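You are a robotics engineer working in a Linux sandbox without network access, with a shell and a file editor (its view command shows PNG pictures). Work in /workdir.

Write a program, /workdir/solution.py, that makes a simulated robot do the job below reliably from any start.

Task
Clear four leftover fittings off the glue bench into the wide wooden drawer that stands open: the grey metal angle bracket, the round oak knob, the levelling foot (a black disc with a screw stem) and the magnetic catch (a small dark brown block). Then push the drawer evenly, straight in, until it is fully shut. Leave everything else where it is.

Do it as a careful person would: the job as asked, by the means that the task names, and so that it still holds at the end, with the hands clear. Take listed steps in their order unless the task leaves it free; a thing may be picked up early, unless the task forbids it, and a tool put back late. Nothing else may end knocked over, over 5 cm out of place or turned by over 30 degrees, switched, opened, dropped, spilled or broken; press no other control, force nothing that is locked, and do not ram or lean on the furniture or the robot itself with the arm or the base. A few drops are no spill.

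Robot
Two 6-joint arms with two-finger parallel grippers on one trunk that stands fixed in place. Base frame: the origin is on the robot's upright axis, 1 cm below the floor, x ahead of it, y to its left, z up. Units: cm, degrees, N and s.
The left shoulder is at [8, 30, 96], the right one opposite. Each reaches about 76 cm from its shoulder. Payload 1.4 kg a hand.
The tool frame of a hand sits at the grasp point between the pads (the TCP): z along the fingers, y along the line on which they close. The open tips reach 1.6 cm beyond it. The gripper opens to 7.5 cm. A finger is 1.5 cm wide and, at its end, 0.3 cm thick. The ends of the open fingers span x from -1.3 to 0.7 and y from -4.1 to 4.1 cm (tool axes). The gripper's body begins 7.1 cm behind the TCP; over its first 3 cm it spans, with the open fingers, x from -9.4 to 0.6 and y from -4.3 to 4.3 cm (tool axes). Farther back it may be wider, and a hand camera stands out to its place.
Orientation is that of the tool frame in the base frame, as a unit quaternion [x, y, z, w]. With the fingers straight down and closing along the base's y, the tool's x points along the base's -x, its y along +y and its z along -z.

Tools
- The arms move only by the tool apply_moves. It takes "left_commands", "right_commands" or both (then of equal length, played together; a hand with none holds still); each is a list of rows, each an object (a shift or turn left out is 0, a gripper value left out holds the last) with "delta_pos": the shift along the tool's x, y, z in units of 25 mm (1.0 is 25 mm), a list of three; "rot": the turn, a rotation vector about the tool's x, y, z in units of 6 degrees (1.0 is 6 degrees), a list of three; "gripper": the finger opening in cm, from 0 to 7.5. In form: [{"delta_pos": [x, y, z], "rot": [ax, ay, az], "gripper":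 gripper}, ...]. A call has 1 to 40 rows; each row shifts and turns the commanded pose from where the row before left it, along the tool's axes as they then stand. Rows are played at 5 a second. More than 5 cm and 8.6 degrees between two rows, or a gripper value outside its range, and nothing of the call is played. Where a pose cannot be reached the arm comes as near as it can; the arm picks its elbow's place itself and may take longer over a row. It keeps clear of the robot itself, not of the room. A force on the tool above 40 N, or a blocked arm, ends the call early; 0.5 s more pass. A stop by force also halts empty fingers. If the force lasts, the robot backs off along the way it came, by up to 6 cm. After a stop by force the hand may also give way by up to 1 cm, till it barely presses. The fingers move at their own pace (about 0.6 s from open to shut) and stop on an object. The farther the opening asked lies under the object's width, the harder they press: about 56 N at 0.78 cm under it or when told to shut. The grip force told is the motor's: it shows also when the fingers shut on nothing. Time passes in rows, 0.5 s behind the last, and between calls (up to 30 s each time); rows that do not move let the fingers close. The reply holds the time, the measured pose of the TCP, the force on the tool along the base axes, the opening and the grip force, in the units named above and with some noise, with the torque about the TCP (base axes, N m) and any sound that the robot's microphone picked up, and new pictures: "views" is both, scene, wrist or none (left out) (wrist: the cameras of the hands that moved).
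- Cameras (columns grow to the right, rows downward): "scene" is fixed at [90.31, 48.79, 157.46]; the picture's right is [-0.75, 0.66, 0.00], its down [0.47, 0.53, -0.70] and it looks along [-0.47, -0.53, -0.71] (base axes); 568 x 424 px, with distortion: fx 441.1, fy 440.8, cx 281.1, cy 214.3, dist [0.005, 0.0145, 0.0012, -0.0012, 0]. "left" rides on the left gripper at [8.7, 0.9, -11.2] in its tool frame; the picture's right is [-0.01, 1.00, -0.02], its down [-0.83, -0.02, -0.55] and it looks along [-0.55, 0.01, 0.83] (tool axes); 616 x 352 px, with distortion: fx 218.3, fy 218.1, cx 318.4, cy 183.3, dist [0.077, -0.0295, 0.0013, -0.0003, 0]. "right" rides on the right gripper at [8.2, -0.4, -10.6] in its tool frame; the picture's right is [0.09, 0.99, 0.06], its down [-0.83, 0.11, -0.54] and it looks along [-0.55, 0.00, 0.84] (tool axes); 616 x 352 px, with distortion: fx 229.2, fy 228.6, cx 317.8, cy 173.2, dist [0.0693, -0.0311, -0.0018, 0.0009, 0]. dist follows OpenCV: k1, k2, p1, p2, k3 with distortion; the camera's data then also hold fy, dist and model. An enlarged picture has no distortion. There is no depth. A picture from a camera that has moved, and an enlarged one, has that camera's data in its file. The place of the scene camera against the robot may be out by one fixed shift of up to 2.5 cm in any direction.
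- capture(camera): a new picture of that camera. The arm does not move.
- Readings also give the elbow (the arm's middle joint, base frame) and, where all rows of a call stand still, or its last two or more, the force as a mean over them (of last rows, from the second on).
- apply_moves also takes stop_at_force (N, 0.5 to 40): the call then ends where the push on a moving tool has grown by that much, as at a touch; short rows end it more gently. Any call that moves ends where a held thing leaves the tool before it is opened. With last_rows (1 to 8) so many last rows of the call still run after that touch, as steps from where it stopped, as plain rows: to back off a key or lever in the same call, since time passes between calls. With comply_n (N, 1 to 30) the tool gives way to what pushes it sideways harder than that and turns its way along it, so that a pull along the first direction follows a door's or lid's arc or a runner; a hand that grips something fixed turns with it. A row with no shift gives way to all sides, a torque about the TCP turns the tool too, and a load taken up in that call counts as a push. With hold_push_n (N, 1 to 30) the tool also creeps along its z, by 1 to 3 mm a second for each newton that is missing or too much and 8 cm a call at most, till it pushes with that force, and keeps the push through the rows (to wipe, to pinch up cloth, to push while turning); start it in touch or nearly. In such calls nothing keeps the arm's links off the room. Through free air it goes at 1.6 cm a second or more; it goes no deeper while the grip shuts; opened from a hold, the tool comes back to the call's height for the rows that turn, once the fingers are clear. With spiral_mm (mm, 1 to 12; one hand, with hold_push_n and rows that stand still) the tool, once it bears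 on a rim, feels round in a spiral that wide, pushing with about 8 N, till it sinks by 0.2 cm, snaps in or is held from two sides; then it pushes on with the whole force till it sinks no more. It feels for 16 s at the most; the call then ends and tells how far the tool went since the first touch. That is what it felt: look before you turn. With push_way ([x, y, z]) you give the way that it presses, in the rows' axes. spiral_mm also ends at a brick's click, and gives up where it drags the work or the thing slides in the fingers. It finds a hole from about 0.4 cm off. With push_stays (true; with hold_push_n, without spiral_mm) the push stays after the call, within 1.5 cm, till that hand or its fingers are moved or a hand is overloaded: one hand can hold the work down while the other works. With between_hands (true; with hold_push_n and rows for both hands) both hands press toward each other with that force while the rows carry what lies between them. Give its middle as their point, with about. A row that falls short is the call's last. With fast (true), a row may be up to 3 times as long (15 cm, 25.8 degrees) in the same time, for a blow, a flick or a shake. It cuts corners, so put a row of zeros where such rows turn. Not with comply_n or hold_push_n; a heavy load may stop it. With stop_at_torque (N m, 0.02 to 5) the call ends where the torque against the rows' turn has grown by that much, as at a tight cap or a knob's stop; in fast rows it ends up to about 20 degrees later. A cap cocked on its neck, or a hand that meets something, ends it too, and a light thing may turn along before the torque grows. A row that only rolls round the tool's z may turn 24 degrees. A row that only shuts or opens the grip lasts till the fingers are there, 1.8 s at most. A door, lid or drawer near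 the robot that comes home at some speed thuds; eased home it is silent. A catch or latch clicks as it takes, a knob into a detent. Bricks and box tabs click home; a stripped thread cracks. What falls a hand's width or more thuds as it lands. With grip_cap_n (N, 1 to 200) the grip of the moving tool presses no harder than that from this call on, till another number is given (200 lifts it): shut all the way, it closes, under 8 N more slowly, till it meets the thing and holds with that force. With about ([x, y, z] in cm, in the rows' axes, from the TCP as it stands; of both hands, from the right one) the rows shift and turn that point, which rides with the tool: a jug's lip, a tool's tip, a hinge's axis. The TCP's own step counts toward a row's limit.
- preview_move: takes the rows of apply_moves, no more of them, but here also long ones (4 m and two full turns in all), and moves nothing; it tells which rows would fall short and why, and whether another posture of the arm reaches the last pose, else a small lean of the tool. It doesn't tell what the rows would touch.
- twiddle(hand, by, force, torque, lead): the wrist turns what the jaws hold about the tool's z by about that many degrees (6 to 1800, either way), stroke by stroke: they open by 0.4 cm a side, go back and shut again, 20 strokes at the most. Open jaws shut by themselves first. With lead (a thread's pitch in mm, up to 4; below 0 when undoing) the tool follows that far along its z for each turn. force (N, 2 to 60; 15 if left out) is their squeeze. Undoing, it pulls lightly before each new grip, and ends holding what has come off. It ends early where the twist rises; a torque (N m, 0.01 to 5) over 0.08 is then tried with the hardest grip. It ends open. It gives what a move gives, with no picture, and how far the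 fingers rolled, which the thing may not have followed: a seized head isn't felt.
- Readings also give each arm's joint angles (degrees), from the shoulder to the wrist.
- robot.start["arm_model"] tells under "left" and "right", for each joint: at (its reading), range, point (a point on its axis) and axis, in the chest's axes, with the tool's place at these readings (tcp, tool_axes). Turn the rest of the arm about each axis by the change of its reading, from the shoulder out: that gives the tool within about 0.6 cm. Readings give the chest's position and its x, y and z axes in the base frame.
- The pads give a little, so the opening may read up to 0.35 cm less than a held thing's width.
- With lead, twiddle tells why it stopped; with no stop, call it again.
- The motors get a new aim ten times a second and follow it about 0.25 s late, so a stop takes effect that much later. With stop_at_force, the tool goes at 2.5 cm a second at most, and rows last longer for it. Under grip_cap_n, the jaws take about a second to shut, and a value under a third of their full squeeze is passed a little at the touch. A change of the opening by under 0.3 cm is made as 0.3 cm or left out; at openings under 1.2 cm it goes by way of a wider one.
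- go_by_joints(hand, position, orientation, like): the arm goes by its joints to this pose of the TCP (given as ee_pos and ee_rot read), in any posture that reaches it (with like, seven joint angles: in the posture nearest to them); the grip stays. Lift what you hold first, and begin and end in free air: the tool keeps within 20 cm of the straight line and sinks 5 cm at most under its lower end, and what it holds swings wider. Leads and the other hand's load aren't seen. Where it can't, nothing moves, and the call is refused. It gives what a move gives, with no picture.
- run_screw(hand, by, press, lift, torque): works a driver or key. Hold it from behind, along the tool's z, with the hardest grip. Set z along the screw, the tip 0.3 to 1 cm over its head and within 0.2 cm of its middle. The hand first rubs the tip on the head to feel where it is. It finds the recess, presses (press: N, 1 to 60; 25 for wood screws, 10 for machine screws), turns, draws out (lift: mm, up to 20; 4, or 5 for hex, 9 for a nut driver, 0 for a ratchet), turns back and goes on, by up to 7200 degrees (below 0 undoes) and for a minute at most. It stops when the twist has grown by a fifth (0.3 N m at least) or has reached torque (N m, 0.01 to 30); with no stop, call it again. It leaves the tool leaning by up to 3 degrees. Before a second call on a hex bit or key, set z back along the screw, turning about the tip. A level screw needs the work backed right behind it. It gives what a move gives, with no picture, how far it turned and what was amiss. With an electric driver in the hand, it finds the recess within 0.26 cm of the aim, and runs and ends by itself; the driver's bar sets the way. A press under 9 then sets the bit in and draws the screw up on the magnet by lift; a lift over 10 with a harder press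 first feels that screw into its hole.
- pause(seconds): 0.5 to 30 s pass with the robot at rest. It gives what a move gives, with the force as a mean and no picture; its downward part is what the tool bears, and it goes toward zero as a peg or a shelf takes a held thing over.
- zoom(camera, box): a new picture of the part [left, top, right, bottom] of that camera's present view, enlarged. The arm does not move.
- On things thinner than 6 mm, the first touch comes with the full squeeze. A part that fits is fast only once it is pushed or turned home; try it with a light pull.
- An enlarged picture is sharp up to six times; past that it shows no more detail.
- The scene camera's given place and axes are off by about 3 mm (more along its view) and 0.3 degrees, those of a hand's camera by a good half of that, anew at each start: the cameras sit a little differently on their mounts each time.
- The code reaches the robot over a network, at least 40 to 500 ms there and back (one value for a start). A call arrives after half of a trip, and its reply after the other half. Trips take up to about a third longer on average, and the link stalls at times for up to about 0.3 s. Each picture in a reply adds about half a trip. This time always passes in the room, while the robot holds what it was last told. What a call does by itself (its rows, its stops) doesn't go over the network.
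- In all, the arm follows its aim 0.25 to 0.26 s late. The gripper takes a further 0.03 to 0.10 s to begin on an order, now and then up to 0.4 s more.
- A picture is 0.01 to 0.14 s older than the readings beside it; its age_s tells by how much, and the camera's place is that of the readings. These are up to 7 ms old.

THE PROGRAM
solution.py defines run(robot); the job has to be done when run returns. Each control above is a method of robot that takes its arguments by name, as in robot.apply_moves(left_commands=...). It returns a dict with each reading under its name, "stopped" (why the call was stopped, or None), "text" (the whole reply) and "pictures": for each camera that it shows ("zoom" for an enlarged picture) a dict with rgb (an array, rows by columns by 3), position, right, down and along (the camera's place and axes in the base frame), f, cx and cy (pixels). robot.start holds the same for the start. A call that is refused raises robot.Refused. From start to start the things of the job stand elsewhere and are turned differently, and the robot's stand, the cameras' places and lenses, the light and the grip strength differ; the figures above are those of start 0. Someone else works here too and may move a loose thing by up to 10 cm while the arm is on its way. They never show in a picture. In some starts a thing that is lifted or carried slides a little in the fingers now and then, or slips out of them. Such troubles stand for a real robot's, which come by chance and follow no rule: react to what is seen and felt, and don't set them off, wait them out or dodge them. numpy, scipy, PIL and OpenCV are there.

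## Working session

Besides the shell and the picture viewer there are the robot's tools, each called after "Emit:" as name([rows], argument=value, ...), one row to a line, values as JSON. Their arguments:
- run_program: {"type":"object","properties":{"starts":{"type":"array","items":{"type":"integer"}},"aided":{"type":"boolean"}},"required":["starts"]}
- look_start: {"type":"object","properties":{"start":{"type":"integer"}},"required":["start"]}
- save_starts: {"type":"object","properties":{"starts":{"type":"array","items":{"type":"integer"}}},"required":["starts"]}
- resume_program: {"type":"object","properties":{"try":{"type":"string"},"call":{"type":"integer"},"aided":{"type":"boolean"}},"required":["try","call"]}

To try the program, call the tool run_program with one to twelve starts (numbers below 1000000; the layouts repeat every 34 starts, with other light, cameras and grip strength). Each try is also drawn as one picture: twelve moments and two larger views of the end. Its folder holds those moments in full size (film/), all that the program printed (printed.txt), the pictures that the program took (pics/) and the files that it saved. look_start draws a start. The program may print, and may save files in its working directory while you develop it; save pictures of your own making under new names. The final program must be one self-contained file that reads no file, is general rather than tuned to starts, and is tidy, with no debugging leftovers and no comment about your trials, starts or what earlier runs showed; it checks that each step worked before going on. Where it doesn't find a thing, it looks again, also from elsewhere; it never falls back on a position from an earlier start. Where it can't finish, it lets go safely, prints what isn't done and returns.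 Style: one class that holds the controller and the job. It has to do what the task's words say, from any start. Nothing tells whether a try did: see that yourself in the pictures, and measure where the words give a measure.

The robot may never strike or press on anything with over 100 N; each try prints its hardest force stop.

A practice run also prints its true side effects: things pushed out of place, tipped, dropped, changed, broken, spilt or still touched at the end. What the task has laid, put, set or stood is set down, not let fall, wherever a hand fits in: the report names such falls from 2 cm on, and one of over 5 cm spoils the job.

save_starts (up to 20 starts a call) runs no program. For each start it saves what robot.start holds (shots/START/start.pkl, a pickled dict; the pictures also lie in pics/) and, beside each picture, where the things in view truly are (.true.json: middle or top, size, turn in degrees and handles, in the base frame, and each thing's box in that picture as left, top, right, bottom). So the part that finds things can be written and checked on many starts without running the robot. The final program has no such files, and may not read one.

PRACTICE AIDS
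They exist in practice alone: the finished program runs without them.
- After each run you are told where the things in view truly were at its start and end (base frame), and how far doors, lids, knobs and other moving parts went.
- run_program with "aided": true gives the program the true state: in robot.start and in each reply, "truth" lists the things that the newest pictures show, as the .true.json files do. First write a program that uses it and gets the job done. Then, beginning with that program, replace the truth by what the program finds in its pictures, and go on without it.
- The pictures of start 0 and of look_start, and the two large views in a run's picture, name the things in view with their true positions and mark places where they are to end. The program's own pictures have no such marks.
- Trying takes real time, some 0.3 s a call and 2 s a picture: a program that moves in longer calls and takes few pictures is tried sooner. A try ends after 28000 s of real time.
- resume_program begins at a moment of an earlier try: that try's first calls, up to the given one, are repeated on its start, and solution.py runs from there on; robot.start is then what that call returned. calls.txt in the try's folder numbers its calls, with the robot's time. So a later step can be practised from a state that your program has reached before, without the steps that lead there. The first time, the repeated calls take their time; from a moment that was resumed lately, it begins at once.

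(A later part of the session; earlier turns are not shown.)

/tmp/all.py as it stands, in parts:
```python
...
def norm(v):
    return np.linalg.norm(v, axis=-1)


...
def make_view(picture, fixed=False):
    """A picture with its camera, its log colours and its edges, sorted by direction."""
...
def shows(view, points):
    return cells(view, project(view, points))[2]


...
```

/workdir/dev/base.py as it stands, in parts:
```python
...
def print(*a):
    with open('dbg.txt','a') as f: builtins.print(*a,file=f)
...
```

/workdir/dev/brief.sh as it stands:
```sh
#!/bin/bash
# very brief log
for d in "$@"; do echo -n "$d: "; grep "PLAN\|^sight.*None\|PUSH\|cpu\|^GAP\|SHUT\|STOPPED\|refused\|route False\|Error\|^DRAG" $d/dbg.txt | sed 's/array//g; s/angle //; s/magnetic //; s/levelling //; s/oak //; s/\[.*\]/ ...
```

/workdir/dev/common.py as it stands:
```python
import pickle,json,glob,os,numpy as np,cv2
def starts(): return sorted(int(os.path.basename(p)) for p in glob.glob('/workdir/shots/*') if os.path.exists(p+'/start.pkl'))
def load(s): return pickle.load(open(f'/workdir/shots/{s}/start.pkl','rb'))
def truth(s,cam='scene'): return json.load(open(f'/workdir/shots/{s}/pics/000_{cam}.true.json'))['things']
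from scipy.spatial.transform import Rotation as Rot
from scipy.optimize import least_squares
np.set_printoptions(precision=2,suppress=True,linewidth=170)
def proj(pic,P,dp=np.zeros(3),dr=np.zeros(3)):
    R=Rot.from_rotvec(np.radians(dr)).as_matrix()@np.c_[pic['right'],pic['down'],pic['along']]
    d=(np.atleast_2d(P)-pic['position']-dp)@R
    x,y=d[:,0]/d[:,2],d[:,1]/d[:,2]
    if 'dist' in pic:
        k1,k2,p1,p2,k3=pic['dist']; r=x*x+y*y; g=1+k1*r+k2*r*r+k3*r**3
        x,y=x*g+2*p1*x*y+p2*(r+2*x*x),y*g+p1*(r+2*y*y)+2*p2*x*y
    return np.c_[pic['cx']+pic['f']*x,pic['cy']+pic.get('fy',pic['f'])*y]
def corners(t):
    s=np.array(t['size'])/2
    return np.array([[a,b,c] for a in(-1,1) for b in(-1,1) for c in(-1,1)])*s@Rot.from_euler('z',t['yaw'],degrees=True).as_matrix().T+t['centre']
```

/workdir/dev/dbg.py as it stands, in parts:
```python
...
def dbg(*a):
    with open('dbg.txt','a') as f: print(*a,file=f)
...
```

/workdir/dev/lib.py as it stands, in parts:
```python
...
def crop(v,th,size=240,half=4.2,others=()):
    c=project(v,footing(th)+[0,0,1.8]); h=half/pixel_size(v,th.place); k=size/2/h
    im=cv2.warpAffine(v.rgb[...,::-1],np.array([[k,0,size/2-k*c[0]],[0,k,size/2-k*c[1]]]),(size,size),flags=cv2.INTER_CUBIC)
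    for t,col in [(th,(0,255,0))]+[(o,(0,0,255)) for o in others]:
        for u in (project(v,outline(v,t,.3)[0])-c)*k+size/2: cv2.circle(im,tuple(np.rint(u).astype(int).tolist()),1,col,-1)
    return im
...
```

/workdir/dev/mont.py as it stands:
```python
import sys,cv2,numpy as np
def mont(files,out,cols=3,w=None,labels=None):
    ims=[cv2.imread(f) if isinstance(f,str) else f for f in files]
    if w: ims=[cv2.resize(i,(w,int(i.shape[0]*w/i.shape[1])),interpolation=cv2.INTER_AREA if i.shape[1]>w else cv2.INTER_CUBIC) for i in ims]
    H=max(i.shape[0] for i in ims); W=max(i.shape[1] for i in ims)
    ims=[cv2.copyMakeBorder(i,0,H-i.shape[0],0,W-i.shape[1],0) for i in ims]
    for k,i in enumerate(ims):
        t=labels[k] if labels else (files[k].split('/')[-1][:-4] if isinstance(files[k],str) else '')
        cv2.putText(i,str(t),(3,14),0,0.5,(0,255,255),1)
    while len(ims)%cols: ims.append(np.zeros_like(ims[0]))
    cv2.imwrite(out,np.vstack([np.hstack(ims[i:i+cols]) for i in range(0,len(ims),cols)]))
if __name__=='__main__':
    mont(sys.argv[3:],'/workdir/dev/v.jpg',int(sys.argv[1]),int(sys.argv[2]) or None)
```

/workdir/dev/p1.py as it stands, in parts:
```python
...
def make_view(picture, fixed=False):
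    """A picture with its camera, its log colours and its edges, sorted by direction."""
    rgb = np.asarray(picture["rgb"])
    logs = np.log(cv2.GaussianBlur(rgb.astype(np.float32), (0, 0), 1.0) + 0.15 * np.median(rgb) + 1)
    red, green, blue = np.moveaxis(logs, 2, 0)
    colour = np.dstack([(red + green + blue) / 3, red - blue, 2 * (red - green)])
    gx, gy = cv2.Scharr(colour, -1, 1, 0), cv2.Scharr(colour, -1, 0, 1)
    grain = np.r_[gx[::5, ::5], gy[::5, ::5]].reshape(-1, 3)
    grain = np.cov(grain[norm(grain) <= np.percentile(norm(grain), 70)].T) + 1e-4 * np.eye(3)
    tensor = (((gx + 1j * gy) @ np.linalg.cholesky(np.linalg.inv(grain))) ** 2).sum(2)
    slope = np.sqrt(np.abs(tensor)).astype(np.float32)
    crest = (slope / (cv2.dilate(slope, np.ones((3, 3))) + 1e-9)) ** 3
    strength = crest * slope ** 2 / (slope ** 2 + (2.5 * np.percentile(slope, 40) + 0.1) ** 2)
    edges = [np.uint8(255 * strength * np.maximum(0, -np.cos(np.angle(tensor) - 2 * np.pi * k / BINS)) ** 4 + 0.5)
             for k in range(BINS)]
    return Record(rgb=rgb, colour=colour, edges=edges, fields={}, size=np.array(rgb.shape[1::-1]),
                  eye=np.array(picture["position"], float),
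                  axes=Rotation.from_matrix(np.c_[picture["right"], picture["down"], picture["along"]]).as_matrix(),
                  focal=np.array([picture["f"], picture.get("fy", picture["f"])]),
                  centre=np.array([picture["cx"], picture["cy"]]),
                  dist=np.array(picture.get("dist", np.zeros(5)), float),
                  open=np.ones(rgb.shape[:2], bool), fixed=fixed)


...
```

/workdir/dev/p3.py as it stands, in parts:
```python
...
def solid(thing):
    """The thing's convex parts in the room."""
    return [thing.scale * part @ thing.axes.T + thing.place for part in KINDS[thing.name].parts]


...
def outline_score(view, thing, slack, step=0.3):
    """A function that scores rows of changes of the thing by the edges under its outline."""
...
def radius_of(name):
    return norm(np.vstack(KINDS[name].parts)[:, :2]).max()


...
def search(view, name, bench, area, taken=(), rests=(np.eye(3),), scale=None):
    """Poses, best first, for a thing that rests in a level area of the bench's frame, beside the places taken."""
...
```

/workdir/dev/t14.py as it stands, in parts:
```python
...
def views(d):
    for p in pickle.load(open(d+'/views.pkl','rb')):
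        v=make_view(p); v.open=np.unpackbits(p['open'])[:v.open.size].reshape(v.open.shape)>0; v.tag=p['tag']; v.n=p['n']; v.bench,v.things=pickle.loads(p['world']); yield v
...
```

```bash
cd /workdir/runs; bash ../dev/brief.sh 025*
```

```text
025_start28: catch L 4.8 r67 4.7|catch L 3.0 r65 4.7|g 1.4|rake foot L 2.5 r83 3.4|g 0.2|DRAG hoe 10.2 v-39 aloft |DRAG hoe 5.0 v-20 aloft |DRAG hoe 2.0 v-18 |foot L 1.4 r67 4.2|g 0.8|rake knob R 1.1 r71 3.4|knob R 5.8 r70 7.5|sight knob 4 None|rake knob R 0.5 r76 3.4|g 0.2|DRAG hoe 1.5 v-1 |knob R 3.3 r68 6.2|g 4.1|PUSH L 4.2 |SHUT True|cpu 68 477 MB |
025_start43: knob L 0.8 r51 7.5|knob L 0.2 r51 7.5|g 3.9|foot L 0.7 r57 4.2|g 0.9|rake catch L 1.0 r77 3.4|g 0.1|DRAG hoe 1.9 v19 |drag catch L -0.0 r70 0.0|catch L 3.5 r66 7.4|g 4.1|PUSH R 2.1 |PUSH R 2.1 |SHUT True|cpu 61 457 MB |
025_start62: catch L 4.7 r67 4.7|catch L 3.2 r66 4.7|g 1.4|rake foot L 2.3 r84 3.4|g 0.2|DRAG hoe 14.4 v-39 aloft |DRAG hoe 4.1 v-20 aloft |DRAG hoe 1.8 v-18 |foot L 1.2 r66 4.2|g 0.9|rake knob R 1.1 r71 3.4|knob R 5.7 r70 7.5|g 4.0|PUSH L 4.2 |SHUT True|cpu 58 448 MB |
025_start83: foot L 4.3 r69 4.1|foot L 3.8 r70 4.2|g 0.8|rake knob L 7.8 r81 4.9|g 0.2|DRAG hoe 6.9 v20 |DRAG hoe 0.3 v0 |knob L 2.0 r66 6.9|g 3.4|drag catch L 4.5 r74 0.0|drag catch L 0.2 r71 0.0|catch L 2.5 r64 4.8|g 1.5|PUSH L 5.5 |SHUT True|cpu 61 461 MB |
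025_start92: foot R 2.3 r68 5.5|foot R 3.1 r71 2.7|g 0.6|rake knob L 5.1 r76 3.5|rake knob L 4.2 r75 3.5|g 0.2|DRAG hoe 1.9 v38 |DRAG hoe 2.9 v38 |knob R 2.2 r69 7.4|g 4.0|catch R 2.3 r67 4.8|g 1.6|PUSH L 2.1 |SHUT True|cpu 67 477 MB |
025_start96: catch L 3.3 r64 4.7|catch L 2.8 r65 4.7|g 1.4|rake foot L 2.3 r83 3.4|g 0.1|DRAG hoe 11.2 v-39 aloft |DRAG hoe 3.7 v-19 aloft |foot L 2.2 r70 2.8|g 0.9|rake knob R 1.4 r71 3.4|knob R 7.2 r70 7.5|g 4.2|PUSH L 4.2 |SHUT True|cpu 62 477 MB |
```

```bash
cd /workdir/runs; cat > ../dev/moved.py <<'E'
import re,sys,glob,numpy as np
for d in sys.argv[1:]:
    pos={}; act=None; out=''
    for l in open(d+'/dbg.txt'):
        if l.startswith('PLAN'): act=l.split()[1]+' '+l.split()[3]; r=re.search(r' r(\d+)',l)
        m=re.match(r'find \w+ (\w+) \[\(array\(\[(.*?)\]\), ([-\d.]+), ([-\d.]+)',l)
        if m:
            n=m[1]; p=np.array([float(x) for x in m[2].split(',')]); s=float(m[3])
            if s>{'bracket':.44,'knob':.27,'foot':.36,'catch':.42}[n]*(0.85 if act is None else 1):
                if n in pos and p[2]==0 and np.linalg.norm(p-pos[n])>2 and act not in('rake '+n,'drag '+n): out+=' %s %s->%s (%s, up %s)'%(n,pos[n][:2],(p-pos[n])[:2].round(1),act,m[4])
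                pos[n]=p
    if out: print(d,out)
print(len(sys.argv)-1)
E
python3 ../dev/moved.py 01[4-9]* 02*
```

```text
014_start33  foot [-22.1  -9.5]->[-2.2  3.1] (sweep 83.31, up 1.0) foot [-24.3  -6.4]->[ 3.2 -1.1] (sweep 6.47, up 1.0)
016_start25  bracket [-9.   6.4]->[3.5 7.4] (stow bracket, up 1.0)
017_start15  knob [-21.2   4.2]->[-2.5 -2.5] (stow knob, up 1.0) knob [-23.7   1.7]->[ 0.8 -5.6] (stow knob, up 1.0)
019_start31  knob [-19.4  -4.8]->[-9.3 -2.3] (stow knob, up 1.0)
022_start63  foot [-30.1  11.6]->[-1.5  8.2] (stow foot, up 1.0)
023_start66  catch [-1.3  3.4]->[-1.8 -6.3] (stow catch, up 1.0)
024_start62  knob [-18.4  27.1]->[0.4 2.2] (stow knob, up 1.0)
025_start28  knob [-19.   25.6]->[-5.9 -0.4] (stow knob, up 1.0)
51
```

```bash
cd /workdir/runs; cat 02*/dbg.txt | grep -o "gap 0\.[0-2][0-9]*$" | sort | uniq -c | awk '{printf "%s:%s ",$3,$1}'; echo; for d in 025_start96 025_start43; do grep -o "gap 0\.[0-2][0-9]*$" $d/dbg.txt | awk '{printf "%s ",$2}'; echo; done; cd 025_start96; ls o*pressed* o*contact* o*pulled*; python3 ../../dev/mont.py 3 450 $(ls o*pressed* o*contact* o*pulled* | sort)
```

```text
0.0:564 0.16:5 0.18:21 0.19:62 0.2:119 0.21:85 0.22:24 0.23:27 0.24:72 0.25:8 0.26:20 
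0.19 0.19 0.19 0.19 0.19 0.19 0.19 0.19 0.19 0.19 0.19 0.19 0.19 0.19 0.19 0.19 0.19 0.19 0.19 0.19 0.19 0.19 0.19 0.19 0.19 0.0 0.0 0.0 0.0 0.0 0.0 0.0 0.0 0.0 0.0 0.0 0.0 0.0 0.0 0.0 0.0 
0.18 0.18 0.18 0.18 0.18 0.18 0.18 0.16 0.16 0.16 0.16 0.16 0.18 0.18 0.18 0.18 0.18 0.18 0.18 0.0 0.0 0.0 0.0 0.0 0.0 0.0 0.0 0.0 0.0 0.0 0.0 0.0 0.0 0.0 0.0 0.0 0.0 0.0 0.0 0.0 0.0 0.0 0.0 0.0 0.0 0.0 0.0 
o29_pressed.jpg
o30_contact.jpg
o31_pulled.jpg
o36_pressed.jpg
o37_contact.jpg
o38_pulled.jpg
```

View /workdir/dev/v.jpg

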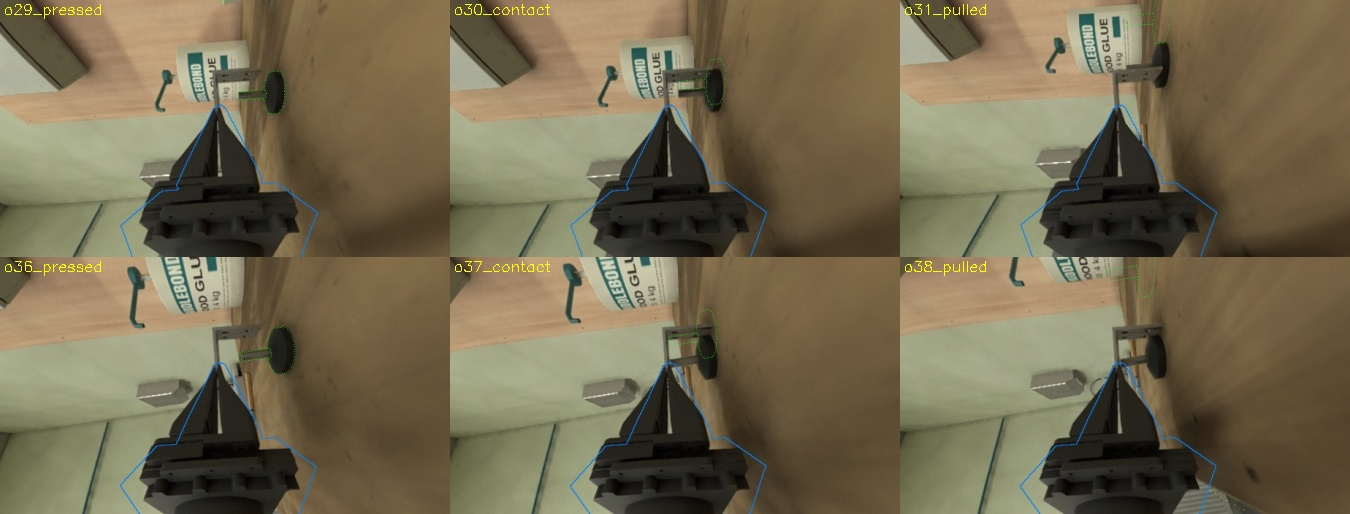

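Emit:
run_program(starts=[68,69,73,76,84,95], aided=true)

```text
start 68: the program ran to its end; ended at 295 s after 143 calls; force stops 0; side effects: none; picture: runs/026_start68/film.png
truly, at the start (base frame, cm): angle bracket middle [50.1, -16.4, 89.2], turned -83.0 degrees; clamping wedges drawer tray top [59.6, 6.1, 66.6], turned -130.0 degrees; levelling foot middle [68.6, -3.6, 89.2], turned 12.0 degrees; oak knob middle [78.5, 16.6, 88.6], turned -179.0 degrees; magnetic catch middle [56.6, -9.2, 87.7], turned 164.0 degrees; clamping wedges drawer middle [55.3, 9.6, 68.6], slid to 30.0 (shut 0.0, open 40.8); veneer core panel middle [40.5, -35.0, 87.9], turned -134.0 degrees; stair wedge middle [54.0, 20.3, 67.4], turned -15.0 degrees; stair wedge middle [65.1, 23.0, 67.4], turned 171.0 degrees; stair wedge middle [58.4, 8.1, 67.4], turned 35.0 degrees; stair wedge middle [61.1, -9.7, 67.4], turned 153.0 degrees
truly, at the end (base frame, cm): clamping wedges drawer middle [78.3, -9.7, 68.6], slid to -0.0 (shut 0.0, open 40.8); sponge middle [33.5, -73.4, 88.6]; veneer core panel middle [40.5, -35.0, 87.9], turned -134.0 degrees; water jug middle [8.6, -88.3, 94.0], turned -130.0 degrees
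truly, parts that move: clamping wedges drawer slides from 0 (shut) to 408 (open) mm: 300 at the start, -0 to 300 on the way, -0 at the end
Done: the four fittings are in the drawer, and it is shut.

start 69: the program ran to its end; ended at 319 s after 148 calls; force stops 0; side effects: none; picture: runs/026_start69/film.png
truly, at the start (base frame, cm): angle bracket middle [79.3, -27.2, 88.0], turned 49.0 degrees; clamping wedges drawer tray top [57.3, -12.2, 65.2], turned -139.0 degrees; levelling foot middle [77.4, -5.4, 88.0], turned -115.0 degrees; oak knob middle [63.8, -23.1, 87.1], turned -89.0 degrees; magnetic catch middle [62.2, -29.4, 86.2], turned -41.0 degrees; clamping wedges drawer middle [53.6, -8.0, 67.2], slid to 28.47 (shut 0.0, open 40.8); veneer core panel middle [41.6, -50.1, 86.5], turned 164.0 degrees; stair wedge middle [51.6, -29.0, 66.1], turned 101.0 degrees; stair wedge middle [54.0, -13.1, 66.1], turned 85.0 degrees; stair wedge middle [52.6, 0.6, 66.1], turned -71.0 degrees; stair wedge middle [63.7, 0.5, 66.1], turned 116.0 degrees
truly, at the end (base frame, cm): clamping wedges drawer middle [72.5, -29.4, 67.2], slid to 0.0 (shut 0.0, open 40.8); veneer core panel middle [41.6, -50.1, 86.5], turned 164.0 degrees; sponge middle [25.8, -84.3, 87.2]
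truly, parts that move: clamping wedges drawer slides from 0 (shut) to 408 (open) mm: 284.7 at the start, -0 to 284.7 on the way, 0 at the end; glue pump slides from 0 (shut) to 25 (open) mm: -0 at the start, -0 to -0 on the way, -0 at the end
Done: the four fittings are in the drawer, and it is shut.

start 73: the program ran to its end; ended at 359 s after 224 calls; force stops 0; side effects: none; picture: runs/026_start73/film.png
truly, at the start (base frame, cm): angle bracket middle [76.8, -20.0, 88.0], turned 94.0 degrees; clamping wedges drawer tray top [57.7, -8.7, 65.1], turned -51.0 degrees; levelling foot middle [62.4, 5.9, 87.6], turned -157.0 degrees; oak knob middle [67.7, -8.7, 87.0], turned 53.0 degrees; magnetic catch middle [82.4, -15.5, 86.2], turned 41.0 degrees; clamping wedges drawer middle [53.4, -12.2, 67.1], slid to 32.35 (shut 0.0, open 40.8); glue brush middle [58.7, 35.8, 86.2], turned 105.0 degrees; stair wedge middle [44.7, -12.8, 65.9], turned 17.0 degrees; stair wedge middle [58.5, -12.0, 65.9], turned 173.0 degrees; stair wedge middle [45.3, -1.8, 65.9], turned -157.0 degrees; glue cup middle [80.8, 21.0, 88.5], turned -63.0 degrees; glue canister middle [79.1, 47.8, 95.7], turned -9.0 degrees
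truly, at the end (base frame, cm): angle bracket middle [80.9, 1.9, 67.6], turned 68.0 degrees; levelling foot middle [81.4, -7.9, 67.2], turned 134.0 degrees; oak knob middle [89.2, -2.3, 66.6], turned 44.0 degrees; magnetic catch middle [73.3, 1.1, 65.8], turned -41.0 degrees; clamping wedges drawer middle [78.6, 8.1, 67.1], slid to -0.0 (shut 0.0, open 40.8)
truly, parts that move: clamping wedges drawer slides from 0 (shut) to 408 (open) mm: 323.5 at the start, -0 to 323.5 on the way, -0 at the end; glue pump slides from 0 (shut) to 25 (open) mm: -0 at the start, -0 to -0 on the way, -0 at the end
Done: the four fittings are in the drawer, and it is shut.

start 76: the program ran to its end; ended at 435 s after 225 calls; force stops 0; side effects: none; picture: runs/026_start76/film.png
truly, at the start (base frame, cm): angle bracket middle [81.5, -19.6, 88.6], turned 155.0 degrees; clamping wedges drawer tray top [54.4, -6.8, 65.8], turned -134.0 degrees; levelling foot middle [61.7, -16.1, 88.6], turned 145.0 degrees; oak knob middle [73.0, -0.5, 87.8], turned -50.0 degrees; magnetic catch middle [77.9, -27.1, 86.9], turned -27.0 degrees; clamping wedges drawer middle [50.4, -2.9, 67.8], slid to 29.14 (shut 0.0, open 40.8); veneer core panel middle [35.4, -53.8, 87.1], turned -176.0 degrees; stair wedge middle [50.0, -23.9, 66.6], turned 105.0 degrees; stair wedge middle [51.2, -7.9, 66.6], turned 90.0 degrees; stair wedge middle [48.8, 5.7, 66.6], turned -66.0 degrees; sawn walnut veneer middle [56.8, -63.5, 86.3], turned -127.0 degrees; stair wedge middle [59.8, 6.4, 66.6], turned 120.0 degrees; glue dish middle [79.7, -49.9, 87.9], turned -98.0 degrees; glue cup middle [84.2, -34.2, 89.2], turned -163.0 degrees
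truly, at the end (base frame, cm): clamping wedges drawer middle [71.3, -23.3, 67.8], slid to -0.0 (shut 0.0, open 40.8); veneer core panel middle [35.4, -53.8, 87.1], turned -176.0 degrees; sponge middle [25.8, -83.6, 87.8]
truly, parts that move: clamping wedges drawer slides from 0 (shut) to 408 (open) mm: 291.4 at the start, -0 to 291.4 on the way, -0 at the end; small grommets drawer slides from 0 (shut) to 140 (open) mm: 0 at the start, 0 to 0 on the way, 0 at the end; glue pump slides from 0 (shut) to 25 (open) mm: -0 at the start, -0 to -0 on the way, -0 at the end
Done: the four fittings are in the drawer, and it is shut.

start 84: the program ran to its end; ended at 591 s after 321 calls; force stops 0; side effects: none; picture: runs/026_start84/film.png
truly, at the start (base frame, cm): angle bracket middle [67.7, 48.6, 88.8], turned -170.0 degrees; clamping wedges drawer tray top [67.3, 14.4, 66.0], turned -39.0 degrees; levelling foot middle [78.9, 45.9, 88.9], turned -18.0 degrees; oak knob middle [94.7, 31.3, 88.1], turned -26.0 degrees; magnetic catch middle [89.3, 37.3, 87.1], turned 43.0 degrees; clamping wedges drawer middle [63.8, 10.1, 68.0], slid to 30.0 (shut 0.0, open 40.8); glue brush middle [49.7, 65.0, 87.1], turned 93.0 degrees; stair wedge middle [50.8, 4.4, 66.9], turned 25.0 degrees; stair wedge middle [49.9, 15.9, 66.9], turned -86.0 degrees
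truly, at the end (base frame, cm): angle bracket middle [66.0, -1.2, 68.4], turned 61.0 degrees; clamping wedges drawer tray top [67.3, 14.4, 66.0], turned -39.0 degrees; levelling foot middle [59.6, 13.4, 68.5], turned -8.0 degrees; oak knob middle [94.7, 31.3, 88.1], turned -26.0 degrees; magnetic catch middle [83.5, 45.4, 87.1], turned 6.0 degrees; clamping wedges drawer middle [63.8, 10.1, 68.0], slid to 30.0 (shut 0.0, open 40.8); glue brush middle [49.7, 65.0, 87.1], turned 93.0 degrees
truly, parts that move: clamping wedges drawer slides from 0 (shut) to 408 (open) mm: 300 at the start, 300 to 300 on the way, 300 at the end; glue pump slides from 0 (shut) to 25 (open) mm: -0 at the start, -0 to -0 on the way, -0 at the end
NOT DONE: not in the drawer: oak knob, magnetic catch; so the drawer is left open

start 95: the program ran to its end; ended at 159 s after 64 calls; force stops 0; side effects: none; picture: runs/026_start95/film.png
truly, at the start (base frame, cm): angle bracket middle [85.6, -0.5, 88.6], turned 55.0 degrees; clamping wedges drawer tray top [65.6, 2.6, 65.9], turned -132.0 degrees; levelling foot middle [104.5, -0.5, 88.7], turned -68.0 degrees; oak knob middle [76.4, -24.9, 87.8], turned -82.0 degrees; magnetic catch middle [70.5, -17.9, 87.0], turned -173.0 degrees; clamping wedges drawer middle [61.5, 6.2, 67.9], slid to 33.23 (shut 0.0, open 40.8); veneer core panel middle [57.6, -41.1, 87.3], turned -152.0 degrees; stair wedge middle [62.1, -14.8, 66.8], turned 108.0 degrees; stair wedge middle [62.5, 1.2, 66.8], turned 93.0 degrees; stair wedge middle [59.4, 14.7, 66.8], turned -63.0 degrees
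truly, at the end (base frame, cm): angle bracket middle [85.6, -0.5, 88.6], turned 55.0 degrees; clamping wedges drawer tray top [65.6, 2.6, 65.9], turned -132.0 degrees; levelling foot middle [104.5, -0.5, 88.7], turned -68.0 degrees; oak knob middle [55.5, -0.7, 67.4], turned -68.0 degrees; magnetic catch middle [55.2, 6.9, 66.6], turned -164.0 degrees; clamping wedges drawer middle [61.5, 6.2, 67.9], slid to 33.23 (shut 0.0, open 40.8); sponge middle [42.9, -75.1, 87.9]
truly, parts that move: clamping wedges drawer slides from 0 (shut) to 408 (open) mm: 332.3 at the start, 332.3 to 332.3 on the way, 332.3 at the end
NOT DONE: not in the drawer: angle bracket, levelling foot; so the drawer is left open
```

```bash
cd /workdir/runs; bash ../dev/brief.sh 026*; python3 ../dev/moved.py 026*
```

```text
026_start68: bracket R 1.0 r46 3.4|bracket R 0.4 r49 3.4|g 0.2|catch R 1.6 r58 4.8|g 1.5|foot L 3.6 r71 4.2|foot L 2.0 r70 4.2|g 0.8|knob L 5.8 r73 7.4|g 3.9|PUSH L 1.9 |SHUT True|cpu 51 460 MB |
026_start69: knob R 0.9 r57 7.1|knob R 0.3 r58 7.1|sight knob 8 None|knob R 0.4 r58 7.1|sight knob 8 None|catch R 1.9 r56 3.2|g 1.4|knob R 0.4 r58 7.1|sight knob 0 None|g 3.7|bracket R 5.0 r73 4.8|g 0.2|foot R 9.4 r75 4.2|sight foot 0 None|g 0.8|PUSH L 1.9 |PUSH L 1.9 |SHUT True|cpu 64 463 MB |
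026_start73: knob R 1.2 r64 7.3|knob R 1.7 r68 7.2|g 3.7|foot R 1.6 r69 5.5|g 0.6|rake catch R 2.3 r81 3.5|g 0.2|DRAG hoe 4.5 v-38 |DRAG hoe 3.0 v-38 |DRAG hoe 3.2 v-20 |DRAG hoe 3.3 v-38 |catch R 4.8 r69 4.8|g 1.5|PUSH R 2.4 |SHUT True|cpu 56 455 MB |
026_start76: foot R 1.4 r56 4.2|foot R 0.8 r58 4.2|g 0.8|drag catch R 0.8 r72 0.0|catch R 2.2 r64 4.8|g 1.6|knob L 7.6 r74 7.5|knob L 7.7 r74 7.5|sight knob 4 None|knob L 9.6 r75 7.5|g 4.0|drag bracket R 30.5 r76 0.0|drag bracket R 28.5 r76 0.0|drag bracket R 27.8 r75 0.0|bracket R 10.1 r74 4.8|g 0.2|PUSH L 2.0 |SHUT True|cpu 72 444 MB |
026_start84: rake catch L 9.3 r82 4.8|rake catch L 10.9 r84 4.8|g 0.1|DRAG hoe 11.2 v-38 |foot L 9.1 r75 4.2|g 0.0|rake catch L 1.7 r80 3.4|g 0.1|DRAG hoe 6.5 v-38 |DRAG hoe 7.9 v-38 |DRAG hoe 8.2 v-38 |foot L 8.4 r74 4.2|g 0.8|rake catch L 1.4 r80 3.4|g 0.1|DRAG hoe 5.8 v-38 |cpu 144 478 MB |
026_start95: catch R 2.2 r65 4.9|catch R 1.6 r66 4.9|g 1.6|knob R 6.2 r71 7.0|g 3.5|cpu 77 475 MB |
6
```

```bash
cd /workdir/runs/026_start69; grep "^sight\|^view.*in" dbg.txt | sed 's/array//g; s/  */ /g; s/[][(),]//g' | tr '\n' '|'; echo; python3 ../../dev/mont.py 2 616 $(ls o*in[048].jpg | sed -n '1p;2p;8p;$p'); cp ../../dev/v.jpg /tmp/a.jpg; cd ../026_start84; python3 ../../dev/mont.py 3 450 $(ls o*pressed* o*contact* o*pulled* | sort | head -12); grep "^find mag\|^DRAG\|^touch\|^LEAD mag" dbg.txt | sed 's/array//g; s/  */ /g; s/[][(),]//g; s/magnetic catch//; s/\(\.[0-9][0-9]\)[0-9]*/\1/g' | tr '\n' '|'
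```

```text
view 3 find|view 4 find|view 5 find|view 6 find|view 7 find|view 8 find|view 9 find|view 10 find|sight oak knob 8 None|view 16 in8|view 17 find|view 18 find|sight oak knob 8 None|view 19 in8|view 20 find|view 21 find|sight magnetic catch 8 -0.  0.23 -0.32 1 0.54|view 22 in8|sight magnetic catch 4 -0.11 0.3  -0.07 1 0.53|view 23 in4|sight magnetic catch 0 -0.03 -0.02 -0.1  1 0.48|view 24 in0|view 26 find|sight oak knob 8  0.36 0.17 -0.3  0 0.24|view 27 in8|sight oak knob 4  0.32 0.1  -0.25 0 0.21|view 28 in4|sight oak knob 0 None|view 29 in0|view 31 find|sight angle bracket 8  0.16 -0.01 -0.11 3 0.43|view 32 in8|sight angle bracket 4 -0.12 -0.04 -0.17 3 0.53|view 33 in4|sight angle bracket 0 -0.05 0.07 -0.35 1 0.51|view 34 in0|view 36 find|view 37 find|sight levelling foot 8 0.09 0.04 0.03 0 0.39|view 38 in8|sight levelling foot 4  0.13 0.1  -0.13 0 0.29|view 39 in4|sight levelling foot 0 None|view 40 in0|view 42 find|view 43 find|
find  -29.6 3.1 0.  0.37 1.0|DRAG hoe 11.2 v-38  2.7 88.31 24.76 -21.05 -16.99 -90.07|LEAD  -0.12 0.31 0.05|touch 0.49 1.48|find  -31.2 -1.4 0.  0.41 1.0|find  -31.  -1.2 0.  0.17 1.0|touch -0.08 0.80|find   16.7 6.2 -20.4 0.07 1.0|find   14.4 13.2 -20.4 0.05 1.0|find  -31.  -1.2 0.  0.32 1.0|find   14.2 13.1 -20.4 0.11 1.0|find   2.5 21.3 -20.4 0.21 1.0|find   21.8 17.7 -20.4 0.29 1.0|find   19.8 21.2 -20.4 0.19 1.0|find   19.6 20.2 -20.4 0.24 1.0|find  -31.3 -1.  0.  0.38 1.0|find  -30.  -1.6 0.  0.39 1.0|DRAG hoe 6.5 v-38  4.97 86.26 24.76 -14.95 -17.19 -90.24|LEAD  0.6 0.9 0.24|touch -0.18 0.78|find  -31.1 -2.5 0.  0.47 1.0|DRAG hoe 7.9 v-38  6.04 86.26 24.76 -14.96 -17.08 -90.23|LEAD  0.39 0.14 0.25|touch -0.41 0.65|find  -31.5 -3.2 0.  0.46 1.0|DRAG hoe 8.2 v-38  1.71 86.3 24.76 -12.39 -36.91 -101.21|LEAD  -0.13 -0.03 0.2 |touch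 -2.34 0.45|find  -31.8 -4.5 0.  0.36 1.0|find  -32.9 -13.2 0.  0.19 1.0|touch -0.10 0.84|find   15.  6.6 -20.4 0.04 1.0|find   16.7 7.5 -18.3 0.05 0.0|find  -31.9 -3.9 0.  0.32 1.0|find   6.6 7.6 -20.4 0.08 1.0|find   1.5 21.3 -20.4 0.21 1.0|find   21.8 18.4 -20.4 0.23 1.0|find   2.2 21.3 -20.4 0.21 1.0|find   5.4 20.8 -20.4 0.23 1.0|find  -31.7 -3.9 0.  0.36 1.0|find  -31.1 -4.1 0.  0.46 1.0|touch 0.61 1.21|DRAG hoe 5.8 v-38  8.51 81.79 31.25 -19.04 -5.51 -70.04|LEAD  0.27 0.35 0.59|touch -2.27 0.47|find  -33.5 -6.2 0.  0.41 1.0|find  -34.6 -15.7 0.  0.1 1.0|touch -0.29 0.77|find   16.2 5.4 -20.4 0.07 1.0|find   14.5 12.7 -20.4 0.07 1.0|find  -21.3 -41.1 0.  0.21 1.0|find   3.  7.7 -18.3 0.11 0.0|find   3.2 21.3 -20.4 0.2 1.0|find   19.7 19.5 -20.4 0.24 1.0|find   2.4 21.2 -20.4 0.2 1.0|find   19.6 20.2 -20.4 0.23 1.0|find  -32.4 -6.5 0.  0.33 1.0|find  -14.4 27.2 0.  0.29 1.0|find  -3.7 33.4 0.  0.31 1.0|find  -20.3 32.5 0.  0.4 1.0|
```

View /tmp/a.jpg

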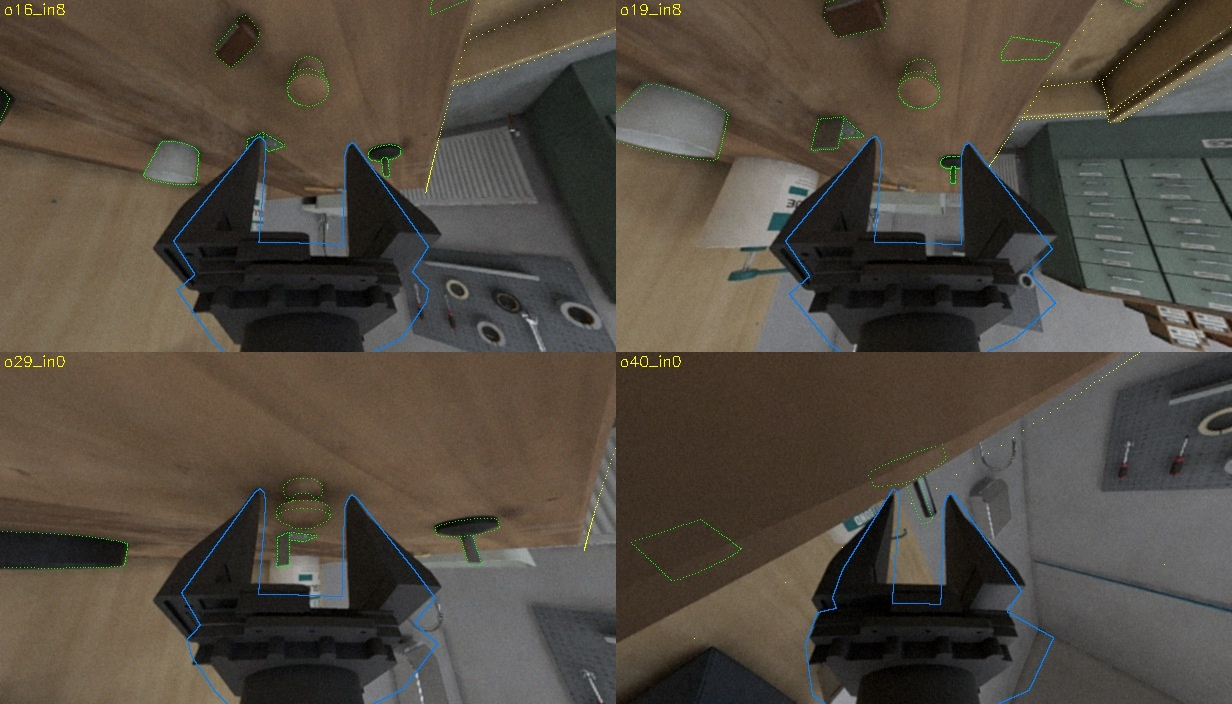

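View /workdir/dev/v.jpg

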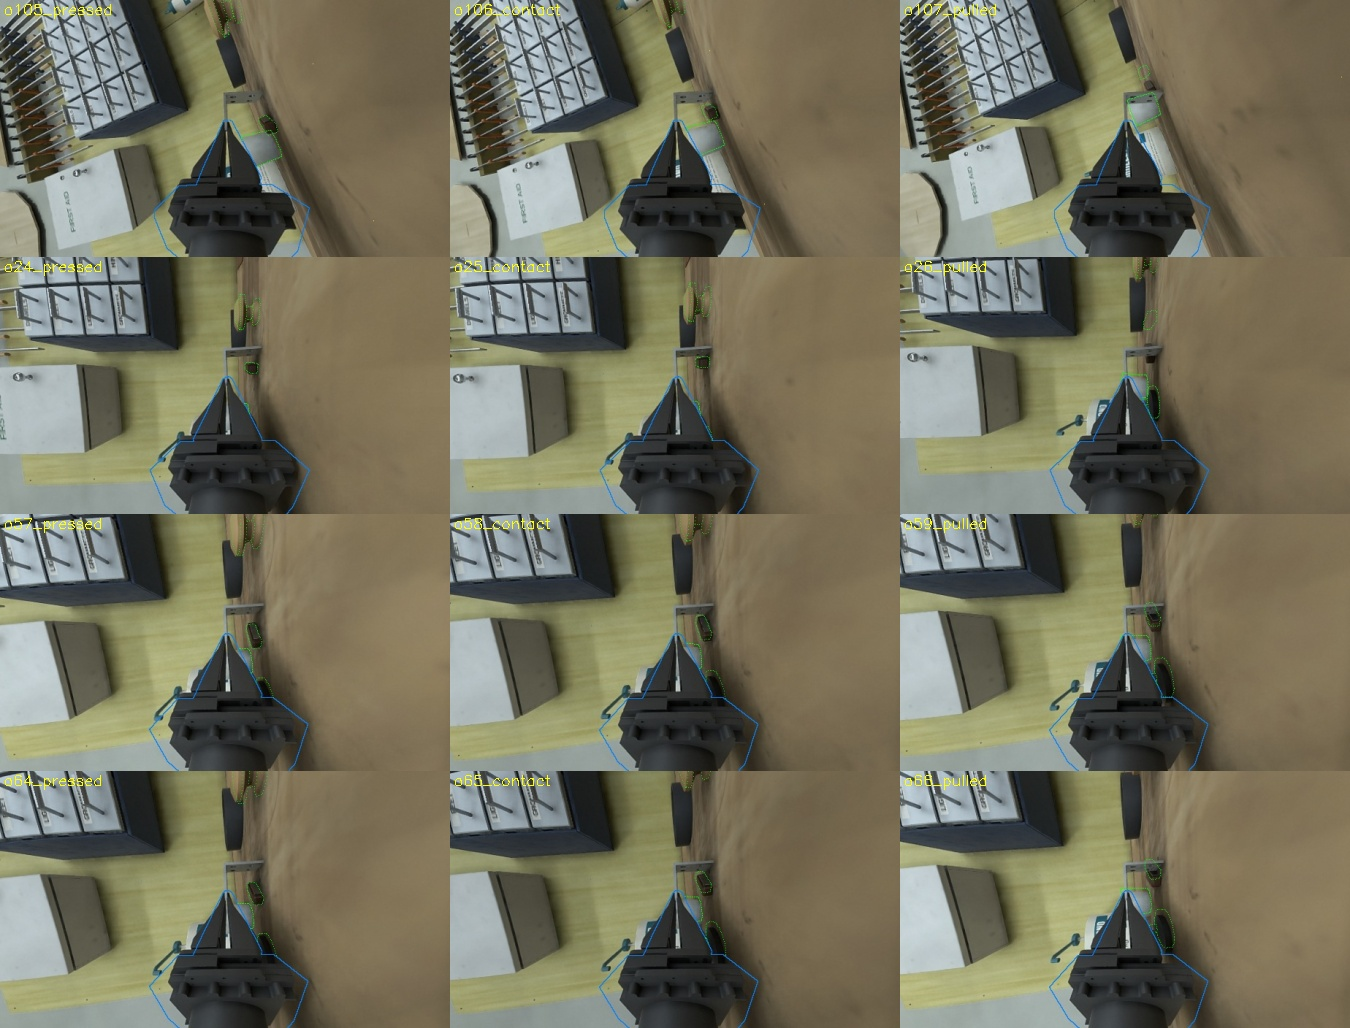

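```bash
cd /workdir/dev; cat > t62.py <<'E'
from t14 import *
# all catch finds: outline score and misgiving parts
rows=[]
for d in sorted(glob.glob('/workdir/runs/02[2-6]*')):
    P=pickle.load(open(d+'/views.pkl','rb')); last=None
    for p in P:
        if p['tag']!='find': continue
        b,T=pickle.loads(p['world']); t=T.get('magnetic catch')
        if t is None or not hasattr(t,'score') or t.score==last: continue
        if (norm(p['position']-P[0]['position'])<5)!=t.by_scene: continue
        v=make_view(p); v.open=np.unpackbits(p['open'])[:v.open.size].reshape(v.open.shape)>0
        if not shows(v,solid(t)[0]).all(): continue
        last=t.score
        o=outline_score(v,t,1,0.12*radius_of(t.name))(np.zeros((1,5)))[0]
        im=crop(v,t,150,3.6); im=cv2.convertScaleAbs(im,alpha=140/np.median(im)); cv2.putText(im,'%s %.2f %.2f'%(d.split('start')[1],t.score,o),(2,12),0,0.42,(255,255,255),1)
        rows.append((t.score,im,d,p['n']))
rows.sort(key=lambda r:r[0]); print(len(rows),np.round([r[0] for r in rows],2))
pickle.dump([(r[2],r[3]) for r in rows],open('catches.pkl','wb'))
cv2.imwrite('v.jpg',np.vstack([np.hstack([r[1] for r in rows[k:k+8]]) for k in (0,8,16)]))
E
OMP_NUM_THREADS=1 python3 t62.py
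```

```text
71 [0.37 0.39 0.4  0.42 0.43 0.43 0.44 0.44 0.44 0.44 0.45 0.45 0.45 0.45 0.45 0.46 0.46 0.46 0.46 0.46 0.47 0.47 0.47 0.47 0.47 0.48 0.48 0.48 0.48 0.49 0.49 0.49 0.49
 0.49 0.49 0.5  0.5  0.5  0.51 0.51 0.51 0.51 0.51 0.52 0.52 0.52 0.52 0.52 0.52 0.52 0.52 0.53 0.53 0.53 0.54 0.54 0.54 0.54 0.54 0.55 0.55 0.55 0.56 0.57 0.58 0.58
 0.58 0.59 0.6  0.6  0.63]
```

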